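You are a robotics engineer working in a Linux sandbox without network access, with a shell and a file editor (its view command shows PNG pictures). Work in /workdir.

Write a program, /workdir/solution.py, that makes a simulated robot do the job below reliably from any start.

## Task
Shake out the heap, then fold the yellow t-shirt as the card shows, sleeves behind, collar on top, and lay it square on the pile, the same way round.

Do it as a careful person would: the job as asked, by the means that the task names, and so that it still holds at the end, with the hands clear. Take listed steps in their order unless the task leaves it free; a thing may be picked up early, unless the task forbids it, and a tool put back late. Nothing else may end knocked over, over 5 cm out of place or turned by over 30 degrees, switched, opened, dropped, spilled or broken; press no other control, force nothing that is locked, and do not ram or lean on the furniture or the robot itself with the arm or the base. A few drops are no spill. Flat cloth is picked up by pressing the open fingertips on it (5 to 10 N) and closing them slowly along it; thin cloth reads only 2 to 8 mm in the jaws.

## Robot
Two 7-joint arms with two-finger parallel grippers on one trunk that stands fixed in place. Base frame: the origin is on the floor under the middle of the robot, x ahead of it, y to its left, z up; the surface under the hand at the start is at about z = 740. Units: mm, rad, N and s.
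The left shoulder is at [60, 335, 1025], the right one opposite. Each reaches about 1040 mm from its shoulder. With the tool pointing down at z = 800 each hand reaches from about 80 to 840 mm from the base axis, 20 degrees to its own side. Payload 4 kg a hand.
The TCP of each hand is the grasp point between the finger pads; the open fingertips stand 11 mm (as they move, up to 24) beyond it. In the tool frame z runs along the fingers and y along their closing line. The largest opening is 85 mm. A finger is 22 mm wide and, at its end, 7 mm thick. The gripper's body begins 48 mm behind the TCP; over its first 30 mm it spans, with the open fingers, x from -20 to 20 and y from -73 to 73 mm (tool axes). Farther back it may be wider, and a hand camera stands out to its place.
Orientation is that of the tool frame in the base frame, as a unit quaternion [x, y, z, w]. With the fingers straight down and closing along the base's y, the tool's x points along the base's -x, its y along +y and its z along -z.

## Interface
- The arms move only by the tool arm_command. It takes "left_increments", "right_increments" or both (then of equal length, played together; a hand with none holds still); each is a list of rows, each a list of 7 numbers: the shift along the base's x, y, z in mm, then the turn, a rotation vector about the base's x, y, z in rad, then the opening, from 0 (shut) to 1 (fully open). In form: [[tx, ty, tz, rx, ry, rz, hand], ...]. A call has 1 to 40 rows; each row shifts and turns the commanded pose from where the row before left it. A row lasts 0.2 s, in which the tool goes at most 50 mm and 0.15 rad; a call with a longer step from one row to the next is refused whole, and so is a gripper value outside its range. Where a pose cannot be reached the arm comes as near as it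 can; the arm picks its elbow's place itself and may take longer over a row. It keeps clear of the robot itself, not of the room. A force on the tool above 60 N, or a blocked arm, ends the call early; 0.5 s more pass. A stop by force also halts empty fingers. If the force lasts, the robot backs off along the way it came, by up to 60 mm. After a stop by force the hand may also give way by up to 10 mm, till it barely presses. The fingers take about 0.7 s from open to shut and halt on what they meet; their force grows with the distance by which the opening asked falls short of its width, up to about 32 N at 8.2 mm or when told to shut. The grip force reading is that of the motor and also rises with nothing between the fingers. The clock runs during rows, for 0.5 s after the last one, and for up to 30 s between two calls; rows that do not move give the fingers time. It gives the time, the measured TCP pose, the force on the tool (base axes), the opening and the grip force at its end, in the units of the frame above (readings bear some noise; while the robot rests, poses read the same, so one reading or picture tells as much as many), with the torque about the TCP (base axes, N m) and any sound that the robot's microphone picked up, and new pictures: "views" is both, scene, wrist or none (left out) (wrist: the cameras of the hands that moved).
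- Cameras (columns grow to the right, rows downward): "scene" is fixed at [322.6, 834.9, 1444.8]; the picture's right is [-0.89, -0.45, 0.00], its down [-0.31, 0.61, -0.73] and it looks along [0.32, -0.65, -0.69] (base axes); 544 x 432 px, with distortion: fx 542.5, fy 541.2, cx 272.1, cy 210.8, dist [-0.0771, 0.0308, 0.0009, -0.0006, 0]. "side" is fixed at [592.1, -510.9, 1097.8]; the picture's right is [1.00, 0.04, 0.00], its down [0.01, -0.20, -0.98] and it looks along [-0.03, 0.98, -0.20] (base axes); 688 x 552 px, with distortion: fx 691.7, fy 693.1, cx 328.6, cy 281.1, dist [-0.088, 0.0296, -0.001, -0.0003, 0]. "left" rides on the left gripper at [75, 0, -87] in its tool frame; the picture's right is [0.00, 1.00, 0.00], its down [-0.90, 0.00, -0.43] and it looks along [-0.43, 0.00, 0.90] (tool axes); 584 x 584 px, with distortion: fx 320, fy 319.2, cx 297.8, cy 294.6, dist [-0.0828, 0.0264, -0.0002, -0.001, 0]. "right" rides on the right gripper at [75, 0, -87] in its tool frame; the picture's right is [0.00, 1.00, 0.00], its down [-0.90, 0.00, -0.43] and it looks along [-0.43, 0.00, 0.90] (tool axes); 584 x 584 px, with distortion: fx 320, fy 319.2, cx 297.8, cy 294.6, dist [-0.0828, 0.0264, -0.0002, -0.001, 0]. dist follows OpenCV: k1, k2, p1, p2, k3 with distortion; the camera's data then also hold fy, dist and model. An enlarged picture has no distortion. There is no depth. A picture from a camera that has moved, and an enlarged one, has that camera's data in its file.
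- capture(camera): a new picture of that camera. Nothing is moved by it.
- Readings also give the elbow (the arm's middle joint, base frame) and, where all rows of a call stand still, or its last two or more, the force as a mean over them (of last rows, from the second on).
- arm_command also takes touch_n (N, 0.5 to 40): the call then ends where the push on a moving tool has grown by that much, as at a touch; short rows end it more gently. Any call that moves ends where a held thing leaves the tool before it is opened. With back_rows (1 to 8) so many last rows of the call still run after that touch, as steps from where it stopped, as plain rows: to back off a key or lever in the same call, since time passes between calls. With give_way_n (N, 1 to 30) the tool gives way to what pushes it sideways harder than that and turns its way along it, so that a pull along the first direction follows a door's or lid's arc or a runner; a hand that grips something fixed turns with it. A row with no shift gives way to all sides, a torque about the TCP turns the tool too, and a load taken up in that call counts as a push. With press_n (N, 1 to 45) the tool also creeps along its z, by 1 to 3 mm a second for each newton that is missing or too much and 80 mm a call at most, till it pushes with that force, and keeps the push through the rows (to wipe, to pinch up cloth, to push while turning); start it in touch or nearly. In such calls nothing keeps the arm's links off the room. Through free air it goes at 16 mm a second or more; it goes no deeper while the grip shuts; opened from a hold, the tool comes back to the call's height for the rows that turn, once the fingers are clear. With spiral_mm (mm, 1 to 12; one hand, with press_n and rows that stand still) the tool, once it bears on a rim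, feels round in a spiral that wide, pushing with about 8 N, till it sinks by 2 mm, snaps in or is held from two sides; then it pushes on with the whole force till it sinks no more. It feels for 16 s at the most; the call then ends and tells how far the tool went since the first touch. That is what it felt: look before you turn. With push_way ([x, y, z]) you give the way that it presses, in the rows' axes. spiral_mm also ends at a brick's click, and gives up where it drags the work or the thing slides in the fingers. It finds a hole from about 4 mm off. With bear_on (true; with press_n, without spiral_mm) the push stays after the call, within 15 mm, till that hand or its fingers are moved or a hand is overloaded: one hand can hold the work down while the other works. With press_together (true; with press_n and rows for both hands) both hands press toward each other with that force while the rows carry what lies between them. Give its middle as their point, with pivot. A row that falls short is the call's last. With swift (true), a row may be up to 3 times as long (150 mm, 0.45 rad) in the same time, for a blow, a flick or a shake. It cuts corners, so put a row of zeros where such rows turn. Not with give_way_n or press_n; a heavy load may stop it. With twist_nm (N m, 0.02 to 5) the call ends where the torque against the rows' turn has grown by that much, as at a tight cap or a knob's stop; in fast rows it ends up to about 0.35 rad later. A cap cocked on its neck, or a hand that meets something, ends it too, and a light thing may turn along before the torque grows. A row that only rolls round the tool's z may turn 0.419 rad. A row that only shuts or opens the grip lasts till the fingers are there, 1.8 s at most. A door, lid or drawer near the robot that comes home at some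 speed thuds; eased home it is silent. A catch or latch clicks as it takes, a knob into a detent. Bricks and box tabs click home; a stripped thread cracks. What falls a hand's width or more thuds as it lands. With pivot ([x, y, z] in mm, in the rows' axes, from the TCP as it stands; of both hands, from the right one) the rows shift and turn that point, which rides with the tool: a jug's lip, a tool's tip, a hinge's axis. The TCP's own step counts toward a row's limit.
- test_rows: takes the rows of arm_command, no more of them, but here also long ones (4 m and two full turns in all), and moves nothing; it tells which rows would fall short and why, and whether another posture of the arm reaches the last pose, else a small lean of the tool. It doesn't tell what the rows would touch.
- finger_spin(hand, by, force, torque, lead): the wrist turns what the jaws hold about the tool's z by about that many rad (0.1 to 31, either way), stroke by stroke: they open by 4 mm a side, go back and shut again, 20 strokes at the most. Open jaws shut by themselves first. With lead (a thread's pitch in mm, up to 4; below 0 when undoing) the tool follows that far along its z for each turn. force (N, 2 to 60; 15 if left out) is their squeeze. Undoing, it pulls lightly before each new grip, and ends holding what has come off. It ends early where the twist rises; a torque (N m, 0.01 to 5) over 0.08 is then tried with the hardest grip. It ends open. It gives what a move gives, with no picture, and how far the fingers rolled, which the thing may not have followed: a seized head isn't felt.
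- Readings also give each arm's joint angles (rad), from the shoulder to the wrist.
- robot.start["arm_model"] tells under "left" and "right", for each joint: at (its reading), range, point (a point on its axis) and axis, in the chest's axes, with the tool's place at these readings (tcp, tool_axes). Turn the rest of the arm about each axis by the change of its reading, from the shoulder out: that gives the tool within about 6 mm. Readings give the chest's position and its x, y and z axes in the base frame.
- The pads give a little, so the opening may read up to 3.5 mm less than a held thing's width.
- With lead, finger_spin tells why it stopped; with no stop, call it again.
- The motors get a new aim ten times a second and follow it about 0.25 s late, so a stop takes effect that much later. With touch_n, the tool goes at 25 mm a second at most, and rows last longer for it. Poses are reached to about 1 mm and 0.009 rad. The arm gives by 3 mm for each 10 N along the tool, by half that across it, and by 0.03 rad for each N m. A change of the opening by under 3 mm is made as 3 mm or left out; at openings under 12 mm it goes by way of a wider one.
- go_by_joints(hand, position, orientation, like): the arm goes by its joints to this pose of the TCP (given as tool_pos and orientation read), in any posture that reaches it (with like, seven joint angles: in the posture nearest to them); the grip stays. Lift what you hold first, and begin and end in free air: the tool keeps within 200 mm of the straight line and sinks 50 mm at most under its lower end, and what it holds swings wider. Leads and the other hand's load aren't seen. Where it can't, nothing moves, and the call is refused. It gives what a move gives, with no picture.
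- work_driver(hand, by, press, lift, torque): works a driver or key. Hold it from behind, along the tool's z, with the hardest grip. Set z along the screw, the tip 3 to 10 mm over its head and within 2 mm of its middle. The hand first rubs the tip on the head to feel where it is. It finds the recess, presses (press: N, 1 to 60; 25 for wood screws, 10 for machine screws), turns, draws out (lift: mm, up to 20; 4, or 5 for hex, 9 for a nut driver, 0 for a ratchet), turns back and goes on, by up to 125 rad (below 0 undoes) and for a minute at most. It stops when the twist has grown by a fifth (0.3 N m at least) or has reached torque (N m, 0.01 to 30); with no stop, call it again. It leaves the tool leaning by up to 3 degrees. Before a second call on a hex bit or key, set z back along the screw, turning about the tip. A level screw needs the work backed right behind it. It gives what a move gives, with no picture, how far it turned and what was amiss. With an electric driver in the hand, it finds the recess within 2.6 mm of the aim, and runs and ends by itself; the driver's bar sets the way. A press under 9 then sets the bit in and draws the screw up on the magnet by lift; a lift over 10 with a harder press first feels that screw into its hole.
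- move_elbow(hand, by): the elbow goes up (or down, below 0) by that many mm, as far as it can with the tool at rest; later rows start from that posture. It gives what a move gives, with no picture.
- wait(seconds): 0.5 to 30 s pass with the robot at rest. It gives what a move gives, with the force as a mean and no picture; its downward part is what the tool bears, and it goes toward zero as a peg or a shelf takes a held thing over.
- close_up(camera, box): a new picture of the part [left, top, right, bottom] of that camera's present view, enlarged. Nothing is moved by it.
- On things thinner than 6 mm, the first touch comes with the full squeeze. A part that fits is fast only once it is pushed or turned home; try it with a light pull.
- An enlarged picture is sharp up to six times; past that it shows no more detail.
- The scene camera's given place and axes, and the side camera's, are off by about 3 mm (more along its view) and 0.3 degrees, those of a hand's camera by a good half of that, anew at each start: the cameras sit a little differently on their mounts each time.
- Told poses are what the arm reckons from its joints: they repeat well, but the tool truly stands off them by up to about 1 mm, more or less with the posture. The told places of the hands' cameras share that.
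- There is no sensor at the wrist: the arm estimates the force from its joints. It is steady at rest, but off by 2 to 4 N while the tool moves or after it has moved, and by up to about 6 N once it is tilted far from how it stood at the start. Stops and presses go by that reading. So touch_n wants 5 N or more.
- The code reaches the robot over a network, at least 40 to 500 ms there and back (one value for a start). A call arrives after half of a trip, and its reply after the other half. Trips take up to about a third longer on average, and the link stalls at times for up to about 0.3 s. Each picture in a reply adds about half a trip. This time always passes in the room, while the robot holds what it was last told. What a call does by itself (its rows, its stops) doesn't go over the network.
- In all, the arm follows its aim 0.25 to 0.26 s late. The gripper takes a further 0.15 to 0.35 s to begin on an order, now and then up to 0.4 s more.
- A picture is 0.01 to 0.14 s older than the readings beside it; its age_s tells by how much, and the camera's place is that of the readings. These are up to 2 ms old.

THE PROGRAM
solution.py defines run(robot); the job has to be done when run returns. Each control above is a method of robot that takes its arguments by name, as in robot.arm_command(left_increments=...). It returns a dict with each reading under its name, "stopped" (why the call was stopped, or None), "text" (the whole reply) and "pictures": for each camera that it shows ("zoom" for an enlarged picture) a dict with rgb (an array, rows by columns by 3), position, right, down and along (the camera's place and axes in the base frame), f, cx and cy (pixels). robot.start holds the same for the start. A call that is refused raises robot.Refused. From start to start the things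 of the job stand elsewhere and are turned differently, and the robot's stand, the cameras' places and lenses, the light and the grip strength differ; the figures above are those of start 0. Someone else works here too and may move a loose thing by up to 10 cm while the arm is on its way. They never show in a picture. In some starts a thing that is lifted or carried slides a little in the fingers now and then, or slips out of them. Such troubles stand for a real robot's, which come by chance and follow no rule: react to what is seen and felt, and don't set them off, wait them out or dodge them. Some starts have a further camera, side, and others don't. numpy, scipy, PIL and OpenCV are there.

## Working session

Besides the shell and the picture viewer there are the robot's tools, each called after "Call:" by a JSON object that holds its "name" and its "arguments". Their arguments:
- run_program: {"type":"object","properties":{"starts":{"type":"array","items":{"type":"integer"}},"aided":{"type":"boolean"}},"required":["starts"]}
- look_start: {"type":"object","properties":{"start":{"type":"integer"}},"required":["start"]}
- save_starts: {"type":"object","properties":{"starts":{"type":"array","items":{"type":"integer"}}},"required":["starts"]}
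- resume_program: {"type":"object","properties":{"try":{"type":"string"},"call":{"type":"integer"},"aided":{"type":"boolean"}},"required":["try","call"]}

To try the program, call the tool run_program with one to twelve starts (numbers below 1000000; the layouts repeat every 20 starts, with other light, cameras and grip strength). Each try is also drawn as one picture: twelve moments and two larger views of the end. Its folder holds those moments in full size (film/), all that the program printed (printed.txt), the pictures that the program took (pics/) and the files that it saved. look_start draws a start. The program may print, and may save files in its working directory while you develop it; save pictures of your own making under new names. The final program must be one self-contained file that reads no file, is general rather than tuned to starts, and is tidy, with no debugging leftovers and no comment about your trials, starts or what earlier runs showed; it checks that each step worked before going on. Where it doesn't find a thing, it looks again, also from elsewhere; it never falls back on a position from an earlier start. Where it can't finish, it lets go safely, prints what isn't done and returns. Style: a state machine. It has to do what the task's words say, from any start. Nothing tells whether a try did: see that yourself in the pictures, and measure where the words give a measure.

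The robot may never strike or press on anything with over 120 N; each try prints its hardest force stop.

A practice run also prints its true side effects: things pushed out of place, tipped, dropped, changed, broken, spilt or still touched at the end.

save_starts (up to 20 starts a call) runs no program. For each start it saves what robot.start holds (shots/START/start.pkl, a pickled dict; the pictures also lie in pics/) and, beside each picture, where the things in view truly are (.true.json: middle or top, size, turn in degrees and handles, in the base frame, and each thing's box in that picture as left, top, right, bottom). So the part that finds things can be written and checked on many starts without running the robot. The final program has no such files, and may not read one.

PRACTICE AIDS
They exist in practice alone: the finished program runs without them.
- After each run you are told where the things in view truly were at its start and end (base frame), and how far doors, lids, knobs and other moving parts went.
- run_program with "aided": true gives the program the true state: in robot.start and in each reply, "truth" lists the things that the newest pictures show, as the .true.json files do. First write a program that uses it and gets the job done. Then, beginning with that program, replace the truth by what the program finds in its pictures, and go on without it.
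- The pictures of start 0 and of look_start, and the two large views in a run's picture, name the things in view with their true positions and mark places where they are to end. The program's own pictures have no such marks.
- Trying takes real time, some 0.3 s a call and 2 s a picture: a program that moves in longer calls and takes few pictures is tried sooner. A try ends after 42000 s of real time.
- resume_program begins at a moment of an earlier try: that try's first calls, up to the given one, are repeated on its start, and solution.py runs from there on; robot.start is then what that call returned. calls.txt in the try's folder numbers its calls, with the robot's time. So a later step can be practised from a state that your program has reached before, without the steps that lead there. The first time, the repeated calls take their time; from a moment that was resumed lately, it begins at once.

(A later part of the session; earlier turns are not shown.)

Call:
{"name": "run_program", "arguments": {"starts": [80,82,87,88,92,84,81,85,89,91,98,99], "aided": true}}

```text
start 80: the program ran to its end; ended at 197 s after 111 calls; force stops 0; side effects: none; picture: runs/014_start80/film.png
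truly, at the start (base frame, mm): small yellow t-shirt middle [569.0, 439.0, 772.0], its own corners (two of the hem, then the upper outer ends) [[490.0, 434.0, 741.0], [562.0, 443.0, 741.0], [618.0, 341.0, 741.0], [514.0, 516.0, 741.0]], the middle of its top edge [653.0, 417.0, 745.0], 20% lying open; small folded blue t-shirt middle [511.0, -29.0, 785.0], turned -92.0 degrees; small folded cream t-shirt middle [509.0, -40.0, 764.0], turned -95.0 degrees; shirt pile board middle [509.0, -34.0, 747.0], turned -93.0 degrees
truly, at the end (base frame, mm): small yellow t-shirt middle [498.0, -27.0, 813.0], its own corners (two of the hem, then the upper outer ends) [[582.0, -24.0, 806.0], [575.0, -59.0, 809.0], [565.0, -35.0, 819.0], [534.0, 11.0, 813.0]], the middle of its top edge [604.0, -22.0, 801.0], 24% lying open; t-shirt folding card middle [899.0, 372.0, 873.0], turned -79.0 degrees; small folded blue t-shirt middle [511.0, -29.0, 785.0], turned -92.0 degrees; small folded cream t-shirt middle [509.0, -40.0, 764.0], turned -95.0 degrees; shirt pile board middle [509.0, -34.0, 747.0], turned -93.0 degrees
Missed in 'fold a side in at the hem': the left hand caught too little cloth.
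On the pile: 168 x 224, at -2, 4, turn 2; neck 0.78.

start 82: the program ran to its end; ended at 205 s after 102 calls; force stops 0; side effects: none; picture: runs/014_start82/film.png
truly, at the start (base frame, mm): small yellow t-shirt middle [569.0, 439.0, 772.0], its own corners (two of the hem, then the upper outer ends) [[490.0, 435.0, 741.0], [562.0, 444.0, 741.0], [618.0, 341.0, 741.0], [514.0, 516.0, 741.0]], the middle of its top edge [653.0, 417.0, 745.0], 20% lying open; small folded blue t-shirt middle [613.0, -4.0, 785.0], turned -80.0 degrees; small folded cream t-shirt middle [615.0, -6.0, 764.0], turned -83.0 degrees; shirt pile board middle [613.0, -9.0, 747.0], turned -82.0 degrees
truly, at the end (base frame, mm): small yellow t-shirt middle [601.0, -6.0, 814.0], its own corners (two of the hem, then the upper outer ends) [[686.0, 18.0, 804.0], [665.0, -9.0, 803.0], [676.0, -16.0, 812.0], [636.0, -19.0, 813.0]], the middle of its top edge [710.0, 24.0, 797.0], 24% lying open; small folded blue t-shirt middle [613.0, -4.0, 785.0], turned -80.0 degrees; t-shirt folding card middle [945.0, 442.0, 873.0], turned -91.0 degrees; small folded cream t-shirt middle [615.0, -6.0, 764.0], turned -83.0 degrees; shirt pile board middle [613.0, -9.0, 747.0], turned -82.0 degrees
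On the pile: 172 x 229, at 1, 6, turn 1; neck 0.72.

start 87: the program ran to its end; ended at 254 s after 117 calls; force stops 0; side effects: none; picture: runs/014_start87/film.png
truly, at the start (base frame, mm): small yellow t-shirt middle [569.0, 439.0, 772.0], its own corners (two of the hem, then the upper outer ends) [[490.0, 434.0, 741.0], [562.0, 443.0, 741.0], [618.0, 341.0, 741.0], [514.0, 516.0, 741.0]], the middle of its top edge [653.0, 417.0, 745.0], 20% lying open; small folded blue t-shirt middle [606.0, -1.0, 785.0], turned -66.0 degrees; small folded cream t-shirt middle [608.0, -10.0, 764.0], turned -68.0 degrees; shirt pile board middle [607.0, -6.0, 747.0], turned -67.0 degrees
truly, at the end (base frame, mm): small yellow t-shirt middle [594.0, -4.0, 813.0], its own corners (two of the hem, then the upper outer ends) [[676.0, 67.0, 810.0], [650.0, 15.0, 807.0], [665.0, 16.0, 811.0], [639.0, -21.0, 813.0]], the middle of its top edge [681.0, 62.0, 808.0], 24% lying open; t-shirt folding card middle [880.0, 449.0, 873.0], turned -108.0 degrees; small folded blue t-shirt middle [606.0, -1.0, 785.0], turned -66.0 degrees; small folded cream t-shirt middle [608.0, -10.0, 764.0], turned -68.0 degrees; shirt pile board middle [607.0, -6.0, 747.0], turned -67.0 degrees
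On the pile: 182 x 230, at 6, 9, turn 1; neck 0.73.
On the pile: 180 x 227, at -5, 3, turn 7; neck 0.76.

start 88: the program ran to its end; ended at 197 s after 102 calls; force stops 0; side effects: none; picture: runs/014_start88/film.png
truly, at the start (base frame, mm): small yellow t-shirt middle [569.0, 439.0, 772.0], its own corners (two of the hem, then the upper outer ends) [[490.0, 434.0, 741.0], [562.0, 443.0, 741.0], [618.0, 341.0, 741.0], [514.0, 516.0, 741.0]], the middle of its top edge [653.0, 417.0, 745.0], 20% lying open; small folded blue t-shirt middle [575.0, -2.0, 785.0], turned -99.0 degrees; small folded cream t-shirt middle [572.0, -15.0, 764.0], turned -102.0 degrees; shirt pile board middle [573.0, -7.0, 747.0], turned -100.0 degrees
truly, at the end (base frame, mm): small yellow t-shirt middle [554.0, 4.0, 809.0], its own corners (two of the hem, then the upper outer ends) [[661.0, 11.0, 807.0], [650.0, -54.0, 803.0], [572.0, 52.0, 817.0], [565.0, -47.0, 813.0]], the middle of its top edge [657.0, -10.0, 806.0], 25% lying open; t-shirt folding card middle [908.0, 383.0, 873.0], turned -100.0 degrees; small folded blue t-shirt middle [575.0, -2.0, 785.0], turned -99.0 degrees; small folded cream t-shirt middle [572.0, -15.0, 764.0], turned -102.0 degrees; shirt pile board middle [573.0, -7.0, 747.0], turned -100.0 degrees
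On the pile: 189 x 218, at -8, 3, turn -1; neck 0.97.

start 92: the program ran to its end; ended at 227 s after 117 calls; force stops 0; side effects: none; picture: runs/014_start92/film.png
truly, at the start (base frame, mm): small yellow t-shirt middle [569.0, 439.0, 772.0], its own corners (two of the hem, then the upper outer ends) [[490.0, 434.0, 741.0], [562.0, 443.0, 741.0], [618.0, 341.0, 741.0], [514.0, 516.0, 741.0]], the middle of its top edge [653.0, 417.0, 745.0], 20% lying open; small folded blue t-shirt middle [507.0, -3.0, 785.0], turned -85.0 degrees; small folded cream t-shirt middle [509.0, -8.0, 764.0], turned -88.0 degrees; shirt pile board middle [506.0, -8.0, 747.0], turned -86.0 degrees
truly, at the end (base frame, mm): small yellow t-shirt middle [491.0, -8.0, 810.0], its own corners (two of the hem, then the upper outer ends) [[589.0, 20.0, 806.0], [584.0, -23.0, 809.0], [545.0, -25.0, 812.0], [523.0, -34.0, 813.0]], the middle of its top edge [596.0, 0.0, 806.0], 24% lying open; t-shirt folding card middle [916.0, 350.0, 873.0], turned -87.0 degrees; small folded blue t-shirt middle [507.0, -3.0, 785.0], turned -85.0 degrees; small folded cream t-shirt middle [509.0, -8.0, 764.0], turned -88.0 degrees; shirt pile board middle [506.0, -8.0, 747.0], turned -86.0 degrees
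On the pile: 172 x 219, at -11, 8, turn 4; neck 0.87.
On the pile: 175 x 219, at -11, 7, turn 3; neck 0.84.

start 84: the program ran to its end; ended at 215 s after 117 calls; force stops 0; side effects: none; picture: runs/014_start84/film.png
truly, at the start (base frame, mm): small yellow t-shirt middle [569.0, 439.0, 772.0], its own corners (two of the hem, then the upper outer ends) [[490.0, 434.0, 741.0], [562.0, 443.0, 741.0], [618.0, 341.0, 741.0], [514.0, 516.0, 741.0]], the middle of its top edge [653.0, 417.0, 745.0], 20% lying open; small folded blue t-shirt middle [536.0, -6.0, 785.0], turned -97.0 degrees; small folded cream t-shirt middle [533.0, -21.0, 764.0], turned -100.0 degrees; shirt pile board middle [534.0, -11.0, 747.0], turned -99.0 degrees
truly, at the end (base frame, mm): small yellow t-shirt middle [515.0, 2.0, 810.0], its own corners (two of the hem, then the upper outer ends) [[625.0, 13.0, 802.0], [595.0, -31.0, 810.0], [564.0, -12.0, 816.0], [527.0, -21.0, 817.0]], the middle of its top edge [628.0, -1.0, 802.0], 25% lying open; t-shirt folding card middle [863.0, 342.0, 873.0], turned -81.0 degrees; small folded blue t-shirt middle [535.0, -6.0, 785.0], turned -97.0 degrees; small folded cream t-shirt middle [533.0, -21.0, 764.0], turned -100.0 degrees; shirt pile board middle [534.0, -11.0, 747.0], turned -99.0 degrees
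On the pile: 182 x 230, at -5, 10, turn 4; neck 0.73.
On the pile: 180 x 228, at -9, 9, turn 4; neck 0.76.

start 81: the program ran to its end; ended at 221 s after 109 calls; force stops 0; side effects: none; picture: runs/014_start81/film.png
truly, at the start (base frame, mm): small yellow t-shirt middle [563.0, 421.0, 772.0], its own corners (two of the hem, then the upper outer ends) [[642.0, 425.0, 741.0], [570.0, 416.0, 741.0], [514.0, 519.0, 741.0], [618.0, 344.0, 741.0]], the middle of its top edge [479.0, 443.0, 745.0], 20% lying open; small folded blue t-shirt middle [505.0, -7.0, 785.0], turned -79.0 degrees; small folded cream t-shirt middle [507.0, -9.0, 764.0], turned -82.0 degrees; shirt pile board middle [505.0, -12.0, 747.0], turned -80.0 degrees
truly, at the end (base frame, mm): small yellow t-shirt middle [490.0, -8.0, 811.0], its own corners (two of the hem, then the upper outer ends) [[567.0, 27.0, 807.0], [593.0, -52.0, 801.0], [503.0, 42.0, 825.0], [510.0, 4.0, 820.0]], the middle of its top edge [603.0, 8.0, 797.0], 26% lying open; t-shirt folding card middle [854.0, 397.0, 873.0], turned -107.0 degrees; small folded blue t-shirt middle [505.0, -7.0, 785.0], turned -79.0 degrees; small folded cream t-shirt middle [507.0, -9.0, 764.0], turned -82.0 degrees; shirt pile board middle [505.0, -12.0, 747.0], turned -80.0 degrees
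truly, parts that move: teal gift mailer left front ear turns from 90 (shut) to 0 (open) degrees: -0 at the start, -0 to -0 on the way, -0 at the end; teal gift mailer left outer wall turns from 90 (shut) to 0 (open) degrees: -0 at the start, -0 to -0 on the way, -0 at the end; teal gift mailer front wall turns from 90 (shut) to 0 (open) degrees: 0 at the start, 0 to 0 on the way, 0 at the end; teal gift mailer right front ear turns from 90 (shut) to 0 (open) degrees: -0 at the start, -0 to -0 on the way, -0 at the end; teal gift mailer right outer wall turns from 90 (shut) to 0 (open) degrees: -0 at the start, -0 to -0 on the way, -0 at the end; teal gift mailer right wall top turns from 90 (shut) to 0 (open) degrees: 0 at the start, 0 to 0 on the way, 0 at the end; teal gift mailer right inner wall turns from 90 (shut) to 0 (open) degrees: 0 at the start, 0 to 0 on the way, 0 at the end
Missed in 'fold the hem up to the collar': the right hand caught too little cloth.
On the pile: 191 x 222, at -0, 1, turn -2; neck 0.79.

start 85: the program ran to its end; ended at 191 s after 102 calls; force stops 0; side effects: none; picture: runs/014_start85/film.png
truly, at the start (base frame, mm): small yellow t-shirt middle [563.0, 421.0, 772.0], its own corners (two of the hem, then the upper outer ends) [[642.0, 425.0, 741.0], [570.0, 416.0, 741.0], [514.0, 519.0, 741.0], [618.0, 344.0, 741.0]], the middle of its top edge [479.0, 443.0, 745.0], 20% lying open; small folded blue t-shirt middle [559.0, -3.0, 785.0], turned -87.0 degrees; small folded cream t-shirt middle [559.0, -10.0, 764.0], turned -90.0 degrees; shirt pile board middle [558.0, -8.0, 747.0], turned -89.0 degrees
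truly, at the end (base frame, mm): small yellow t-shirt middle [539.0, -4.0, 811.0], its own corners (two of the hem, then the upper outer ends) [[616.0, -7.0, 814.0], [625.0, -23.0, 805.0], [582.0, 59.0, 817.0], [557.0, -37.0, 809.0]], the middle of its top edge [656.0, 2.0, 797.0], 26% lying open; t-shirt folding card middle [912.0, 369.0, 873.0], turned -100.0 degrees; small folded blue t-shirt middle [559.0, -3.0, 785.0], turned -87.0 degrees; small folded cream t-shirt middle [559.0, -10.0, 764.0], turned -90.0 degrees; shirt pile board middle [558.0, -8.0, 747.0], turned -89.0 degrees
On the pile: 176 x 232, at -5, -1, turn 1; neck 0.80.

start 89: the program ran to its end; ended at 221 s after 104 calls; force stops 0; side effects: none; picture: runs/014_start89/film.png
truly, at the start (base frame, mm): small yellow t-shirt middle [563.0, 421.0, 772.0], its own corners (two of the hem, then the upper outer ends) [[642.0, 425.0, 741.0], [570.0, 416.0, 741.0], [514.0, 519.0, 741.0], [618.0, 344.0, 741.0]], the middle of its top edge [479.0, 443.0, 745.0], 20% lying open; small folded blue t-shirt middle [626.0, -36.0, 785.0], turned -87.0 degrees; small folded cream t-shirt middle [627.0, -44.0, 764.0], turned -90.0 degrees; shirt pile board middle [625.0, -41.0, 747.0], turned -88.0 degrees
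truly, at the end (base frame, mm): small yellow t-shirt middle [611.0, -31.0, 812.0], its own corners (two of the hem, then the upper outer ends) [[680.0, -1.0, 806.0], [681.0, -86.0, 810.0], [635.0, 15.0, 828.0], [667.0, -38.0, 810.0]], the middle of its top edge [736.0, -25.0, 797.0], 29% lying open; t-shirt folding card middle [897.0, 344.0, 873.0], turned -87.0 degrees; small folded blue t-shirt middle [626.0, -36.0, 785.0], turned -87.0 degrees; small folded cream t-shirt middle [627.0, -44.0, 764.0], turned -90.0 degrees; shirt pile board middle [625.0, -41.0, 747.0], turned -88.0 degrees
On the pile: 197 x 231, at 4, -0, turn -0; neck 0.80.

start 91: the program ran to its end; ended at 206 s after 104 calls; force stops 0; side effects: none; picture: runs/014_start91/film.png
truly, at the start (base frame, mm): small yellow t-shirt middle [563.0, 421.0, 772.0], its own corners (two of the hem, then the upper outer ends) [[642.0, 425.0, 741.0], [570.0, 416.0, 741.0], [514.0, 519.0, 741.0], [618.0, 344.0, 741.0]], the middle of its top edge [479.0, 443.0, 745.0], 20% lying open; small folded blue t-shirt middle [600.0, -15.0, 785.0], turned -74.0 degrees; small folded cream t-shirt middle [602.0, -18.0, 764.0], turned -77.0 degrees; shirt pile board middle [600.0, -20.0, 747.0], turned -76.0 degrees
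truly, at the end (base frame, mm): small yellow t-shirt middle [586.0, -17.0, 811.0], its own corners (two of the hem, then the upper outer ends) [[671.0, 22.0, 807.0], [675.0, -29.0, 806.0], [600.0, 49.0, 819.0], [614.0, -22.0, 813.0]], the middle of its top edge [699.0, 14.0, 797.0], 26% lying open; t-shirt folding card middle [872.0, 411.0, 873.0], turned -84.0 degrees; small folded blue t-shirt middle [599.0, -15.0, 785.0], turned -74.0 degrees; small folded cream t-shirt middle [602.0, -18.0, 764.0], turned -77.0 degrees; shirt pile board middle [600.0, -20.0, 747.0], turned -76.0 degrees
On the pile: 174 x 230, at 4, -1, turn -1; neck 0.80.

start 98: the program ran to its end; ended at 216 s after 104 calls; force stops 0; side effects: none; picture: runs/014_start98/film.png
truly, at the start (base frame, mm): small yellow t-shirt middle [563.0, 421.0, 772.0], its own corners (two of the hem, then the upper outer ends) [[642.0, 425.0, 741.0], [570.0, 416.0, 741.0], [514.0, 519.0, 741.0], [618.0, 344.0, 741.0]], the middle of its top edge [479.0, 443.0, 745.0], 20% lying open; small folded blue t-shirt middle [607.0, -14.0, 785.0], turned -83.0 degrees; small folded cream t-shirt middle [610.0, -18.0, 764.0], turned -85.0 degrees; shirt pile board middle [607.0, -19.0, 747.0], turned -84.0 degrees
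truly, at the end (base frame, mm): small yellow t-shirt middle [599.0, -21.0, 811.0], its own corners (two of the hem, then the upper outer ends) [[684.0, 17.0, 811.0], [675.0, -42.0, 807.0], [632.0, -5.0, 820.0], [636.0, -44.0, 818.0]], the middle of its top edge [721.0, -11.0, 797.0], 28% lying open; t-shirt folding card middle [895.0, 357.0, 873.0], turned -76.0 degrees; small folded blue t-shirt middle [607.0, -14.0, 785.0], turned -83.0 degrees; small folded cream t-shirt middle [610.0, -18.0, 764.0], turned -85.0 degrees; shirt pile board middle [607.0, -19.0, 747.0], turned -84.0 degrees
On the pile: 188 x 234, at 5, -4, turn -2; neck 0.80.

start 99: the program ran to its end; ended at 198 s after 104 calls; force stops 0; side effects: none; picture: runs/014_start99/film.png
truly, at the start (base frame, mm): small yellow t-shirt middle [563.0, 421.0, 772.0], its own corners (two of the hem, then the upper outer ends) [[642.0, 425.0, 741.0], [570.0, 416.0, 741.0], [514.0, 519.0, 741.0], [618.0, 344.0, 741.0]], the middle of its top edge [479.0, 443.0, 745.0], 20% lying open; small folded blue t-shirt middle [552.0, -5.0, 785.0], turned -97.0 degrees; small folded cream t-shirt middle [550.0, -20.0, 764.0], turned -99.0 degrees; shirt pile board middle [550.0, -10.0, 747.0], turned -98.0 degrees
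truly, at the end (base frame, mm): small yellow t-shirt middle [540.0, -4.0, 813.0], its own corners (two of the hem, then the upper outer ends) [[620.0, 10.0, 804.0], [616.0, -72.0, 817.0], [574.0, -8.0, 831.0], [602.0, 2.0, 818.0]], the middle of its top edge [657.0, -25.0, 797.0], 28% lying open; t-shirt folding card middle [859.0, 400.0, 873.0], turned -73.0 degrees; small folded blue t-shirt middle [552.0, -5.0, 785.0], turned -97.0 degrees; small folded cream t-shirt middle [550.0, -20.0, 764.0], turned -99.0 degrees; shirt pile board middle [550.0, -10.0, 747.0], turned -98.0 degrees
On the pile: 188 x 236, at 1, -1, turn -1; neck 0.82.
```

```bash
cd /workdir && ls && wc -l src/*.py && cat src/a_head.py && cat src/c_arms.py
```

```text
dev
out
pics
runs
shots
solution.py
src
src_009
src_011
src_012
src_013
src_014
start0
   79 src/a_head.py
  189 src/b_vision.py
  243 src/c_arms.py
  582 src/d_job.py
 1093 total
"""Shake out a heaped t-shirt, fold it as the card shows and lay it on the pile.

Lengths are in mm and angles in degrees, in the robot's base frame.
"""
import contextlib
import enum
import itertools
import math
from dataclasses import dataclass
from functools import partial

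import cv2
import numpy as np
from scipy import ndimage
from scipy.spatial.transform import Rotation

HANDS = ("left", "right")
UP = np.array([0.0, 0.0, 1.0])
TABLE = 740.0

# The shirt lying flat, and the folded size and tolerance that the card gives.
SHIRT_LENGTH, SHIRT_WIDTH = 440.0, 320.0
SLEEVE_TIP = (90.0, 245.0)          # below the top, and out from the middle
FOLDED_LENGTH, FOLDED_WIDTH = 220.0, 180.0
TOLERANCE = 17.0


# ---------------------------------------------------------------- geometry

def unit(angle):
    return np.array([math.cos(math.radians(angle)), math.sin(math.radians(angle))])


def heading(vector):
    return math.degrees(math.atan2(vector[1], vector[0]))


def wrap(angle, period=360.0):
    return (angle + period / 2) % period - period / 2


def norm(vector):
    return float(np.linalg.norm(vector))


@dataclass
class Frame:
    """A place and a direction on the table; "across" counts to the left of it."""
    origin: np.ndarray
    angle: float

    @property
    def ahead(self):
        return unit(self.angle)

    @property
    def left(self):
        return unit(self.angle + 90)

    def at(self, along, across=0.0):
        return self.origin + self.ahead * along + self.left * across

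    def local(self, points):
        offset = np.asarray(points) - self.origin
        return offset @ self.ahead, offset @ self.left


@dataclass
class Box(Frame):
    """A rectangle about its middle, with its length along the direction."""
    length: float
    width: float

    def distance(self, points):
        along, across = self.local(points)
        return np.hypot(np.maximum(abs(along) - self.length / 2, 0),
                        np.maximum(abs(across) - self.width / 2, 0))


# -------------------------------------------------------------------- arms
# A pose is [x, y, z, yaw, lean x, lean y] of the shut fingertips. The hand's camera stands
# on the side of the yaw, the jaws close across it, and the fingers point toward the lean.

SHOULDERS = {"left": np.array([60.0, 335.0, 1025.0]), "right": np.array([60.0, -335.0, 1025.0])}
UPPER_ARM, FOREARM, WRIST_TO_TIP = 420.8, 314.4, 331.5
USUAL_POSTURES = {"left": [0.0, 0.5, 0.0, 1.3, 0.0, 1.4, 0.0], "right": [0.6, 0.5, 0.0, 1.3, 0.0, 1.4, 0.0]}
TCP_TO_TIP = 22.0
FULL_OPENING = 85.0


class Trouble(Exception):
    """A step didn't go as meant; the hands may still hold cloth."""


class Missed(Trouble):
    """A pinch caught too little; the shirt still lies where it did."""


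class Slipped(Trouble):
    """Cloth left a hand before it was opened."""


def pose(point, z, yaw, lean=(0.0, 0.0)):
    return np.array([point[0], point[1], z, yaw, lean[0], lean[1]], float)


def shifted(target, sideways=(0.0, 0.0), up=0.0):
    return target + pose(sideways, up, 0.0)


def tilt_of(lean):
    return Rotation.from_rotvec([lean[1], -lean[0], 0.0], degrees=True)


def rotation_of(target):
    return tilt_of(target[4:]) * Rotation.from_euler("ZX", [target[3], 180], degrees=True)


def bearing(hand, point):
    return heading(point[:2] - SHOULDERS[hand][:2])


def reachable(hand, target):
    tilt = math.radians(norm(target[4:]))
    fingers = np.append(unit(heading(target[4:])) * math.sin(tilt), -math.cos(tilt))
    arm = target[:3] - WRIST_TO_TIP * fingers - SHOULDERS[hand]
    length = norm(arm)
    if not 270 < length < 717:
        return False
    line = arm / length
    upward = UP - line * line[2]
    along = (length ** 2 + UPPER_ARM ** 2 - FOREARM ** 2) / (2 * length)
    elbow = along * line + upward / norm(upward) * math.sqrt(max(UPPER_ARM ** 2 - along ** 2, 0))
    return (arm - elbow) @ fingers / FOREARM > math.cos(1.98)


def within_reach(hand, target):
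    """The pose, leaning away from the shoulder as much more as the arm needs."""
    outward = unit(bearing(hand, target))
    for extra in range(80):
        candidate = target + pose((0, 0), 0, 0, outward * extra)
        if reachable(hand, candidate):
            return candidate
    return target


def pinch_pose(hand, point, level, yaw, lean=0.0):
    """The reachable pose nearest to that yaw and lean with both fingertips equally low."""
    options = itertools.product(range(-60, 61, 3), range(-30, 67, 2))
    for turn, tilt in sorted(options, key=lambda o: abs(o[0]) + 0.5 * abs(o[1] - lean)):
        candidate = pose(point, level, yaw + turn, unit(yaw + turn) * tilt)
        if abs(yaw + turn - bearing(hand, point)) < 165 and reachable(hand, shifted(candidate, up=8)):
            return candidate
    raise Trouble(f"the {hand} hand can't reach {np.round(point)}")


def finger_length(opening):
    """How far the fingertips stand beyond the TCP; they swing forward as they close."""
    return math.sqrt(57.1 ** 2 - (opening / 2 - 5.4) ** 2) - 32.4


@dataclass
class Way:
    """Poses that hands go to together, in steps of at most that length."""
    poses: dict
    step: float = 45.0
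    opening: float = None


class Arms:
    PRESS = 7.0

    def __init__(self, robot):
        self.robot = robot
        self.reading = robot.start
        self.opening = {hand: min(robot.start[hand + "_grip_width"], FULL_OPENING) for hand in HANDS}
        self.pose = {}
        self.misses = 0
        self.read_poses(HANDS)

    def measured(self, hand):
        rotation = Rotation.from_quat(self.reading[hand + "_orientation"])
        fingers = rotation.apply(UP)
        tip = np.array(self.reading[hand + "_tool_pos"]) + TCP_TO_TIP * fingers
        lean = unit(heading(fingers)) * math.degrees(math.acos(np.clip(-fingers[2], -1, 1)))
        yaw = heading((tilt_of(lean).inv() * rotation).apply([1, 0, 0]))
        if hand in self.pose:
            near = self.pose[hand][3]
        else:
            roll = math.degrees(self.reading[hand + "_joint angles"][6])
            near = bearing(hand, tip) + (-roll if hand == "left" else roll)
        return pose(tip, tip[2], near + wrap(yaw - near), lean)

    def read_poses(self, hands):
        self.pose.update({hand: self.measured(hand) for hand in hands})

    def send(self, rows, **options):
        for first in range(0, len(next(iter(rows.values()))), 40):
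            self.reading = self.robot.arm_command(
                **{hand + "_increments": rows[hand][first:first + 40] for hand in rows}, **options)
            if self.reading["stopped"]:
                self.read_poses(rows)
                slipped = "left the tool" in self.reading["text"]
                raise (Slipped if slipped else Trouble)(str(self.reading["stopped"]))

    def rows_to(self, hand, target, count):
        poses = np.linspace(self.pose[hand], target, count + 1)
        rotations = [rotation_of(p) for p in poses]
        places = [p[:3] - TCP_TO_TIP * r.apply(UP) for p, r in zip(poses, rotations)]
        return np.array([[*(places[i + 1] - places[i]), *(rotations[i + 1] * rotations[i].inv()).as_rotvec()]
                         for i in range(count)])

    def move(self, *ways, swift=False):
        """Go these ways one after another; tells whether the hands got there."""
        rows = {hand: [] for hand in HANDS if any(hand in way.poses for way in ways)}
        limits = np.array([49.5, 0.147]) * (3 if swift else 1)
        for way in ways:
            targets = {hand: way.poses.get(hand, self.pose[hand]) for hand in rows}
            farthest = max(norm(targets[hand][:3] - self.pose[hand][:3]) for hand in rows)
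            count = max(math.ceil(farthest / way.step), 1)
            while True:
                parts = {hand: self.rows_to(hand, targets[hand], count) for hand in rows}
                sizes = np.linalg.norm(np.vstack(list(parts.values())).reshape(-1, 2, 3), axis=2)
                excess = (sizes / limits).max()
                if excess <= 1:
                    break
                count = max(count + 1, int(count * excess))
            for hand in rows:
                if way.opening is not None and hand in way.poses:
                    self.opening[hand] = way.opening
                rows[hand] += [[*map(float, row), self.opening[hand] / FULL_OPENING] for row in parts[hand]]
                self.pose[hand] = np.array(targets[hand], float)
        self.send(rows, **({"swift": True} if swift else {}))
        if self.shortfall(rows) > 14:
            self.reading = self.robot.wait(seconds=0.6)
            short = self.shortfall(rows)
            self.read_poses(rows)
            return short < 20
        return True

    def shortfall(self, hands):
        return max(norm(self.measured(hand)[:3] - self.pose[hand][:3]) for hand in hands)

    def carry(self, *ways, swift=False):
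        """Move with cloth in both hands."""
        if not self.move(*ways, swift=swift):
            raise Trouble("a hand couldn't follow its way")
        self.check_hold(HANDS)

    def unwind(self):
        """In free air, bring back an arm whose shoulder or wrist has bent through to its other side."""
        for hand in HANDS:
            joints = self.reading[hand + "_joint angles"]
            if min(joints[1], joints[5]) < 0:
                with contextlib.suppress(self.robot.Refused):
                    self.reading = self.robot.go_by_joints(
                        hand=hand, position=list(self.reading[hand + "_tool_pos"]),
                        orientation=list(self.reading[hand + "_orientation"]), like=USUAL_POSTURES[hand])
                self.read_poses([hand])

    def offset(self, hands, sideways=(0.0, 0.0), up=0.0):
        return {hand: within_reach(hand, shifted(self.pose[hand], sideways, up)) for hand in hands}

    def holds(self, hand):
        return self.opening[hand] == 0 and self.reading[hand + "_grip_width"] > 1.0

    def check_hold(self, hands):
        for hand in hands:
            if not self.holds(hand):
                raise Slipped(f"the {hand} hand holds no cloth")

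    def tension(self):
        line = self.pose["left"][:3] - self.pose["right"][:3]
        pull = np.subtract(self.reading["right_wrist_force"], self.reading["left_wrist_force"])
        return float(pull @ line) / norm(line) / 2

    def pinch(self, targets, opening, clearance=100.0, thickness=1.0):
        """Press the open fingertips on the cloth and shut them on at least that thickness."""
        def above(height):
            poses = {}
            for hand, target in targets.items():
                tilt = math.radians(norm(target[4:]))
                lowest = (finger_length(opening) - TCP_TO_TIP) * math.cos(tilt) + 9 * math.sin(tilt)
                poses[hand] = shifted(target, up=height + lowest)
            return poses

        high = {hand: within_reach(hand, target) for hand, target in above(clearance).items()}
        if not self.move(Way(high, opening=opening), Way(above(30)), Way(above(7), step=12)):
            self.misses += 1
            raise Missed("a hand didn't get to the cloth")
        still = [0.0] * 6
        rows = [still + [opening / FULL_OPENING]] * 5 + [still + [0.0]] * 2
        self.opening.update(dict.fromkeys(targets, 0.0))
        self.send(dict.fromkeys(targets, rows), press_n=self.PRESS, push_way=[0, 0, -1])
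        self.read_poses(targets)
        for hand in targets:
            if self.reading[hand + "_grip_width"] <= thickness:
                self.misses += 1
                self.let_go(targets, opening)
                raise Missed(f"the {hand} hand caught too little cloth")
        self.misses = 0

    def let_go(self, hands, opening, sweep=(0.0, 0.0), rise=0.0):
        """Open, brush the pinched edge flat with a low sweep, and lift clear."""
        self.move(Way(self.offset(hands), opening=opening),
                  Way(self.offset(hands, sweep, rise), step=12),
                  Way(self.offset(hands, sweep, rise + 25), step=25),
                  Way(self.offset(hands, sweep, rise + 100)))

    def picture(self, hand, points=None):
        """A picture from that hand's camera, enlarged on those points if any are given."""
        picture = self.robot.capture(camera=hand)["pictures"][hand]
        if points is not None:
            pixels = project(picture, points)
            side = picture["rgb"].shape[0] - 1
            size = min(np.ptp(pixels, axis=0).max(), side)
            corner = np.clip((pixels.min(0) + pixels.max(0) - size) / 2, 0, side - size)
            box = [int(v) for v in (*corner, *(corner + size))]
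            picture = self.robot.close_up(camera=hand, box=box)["pictures"]["zoom"]
        return picture
```

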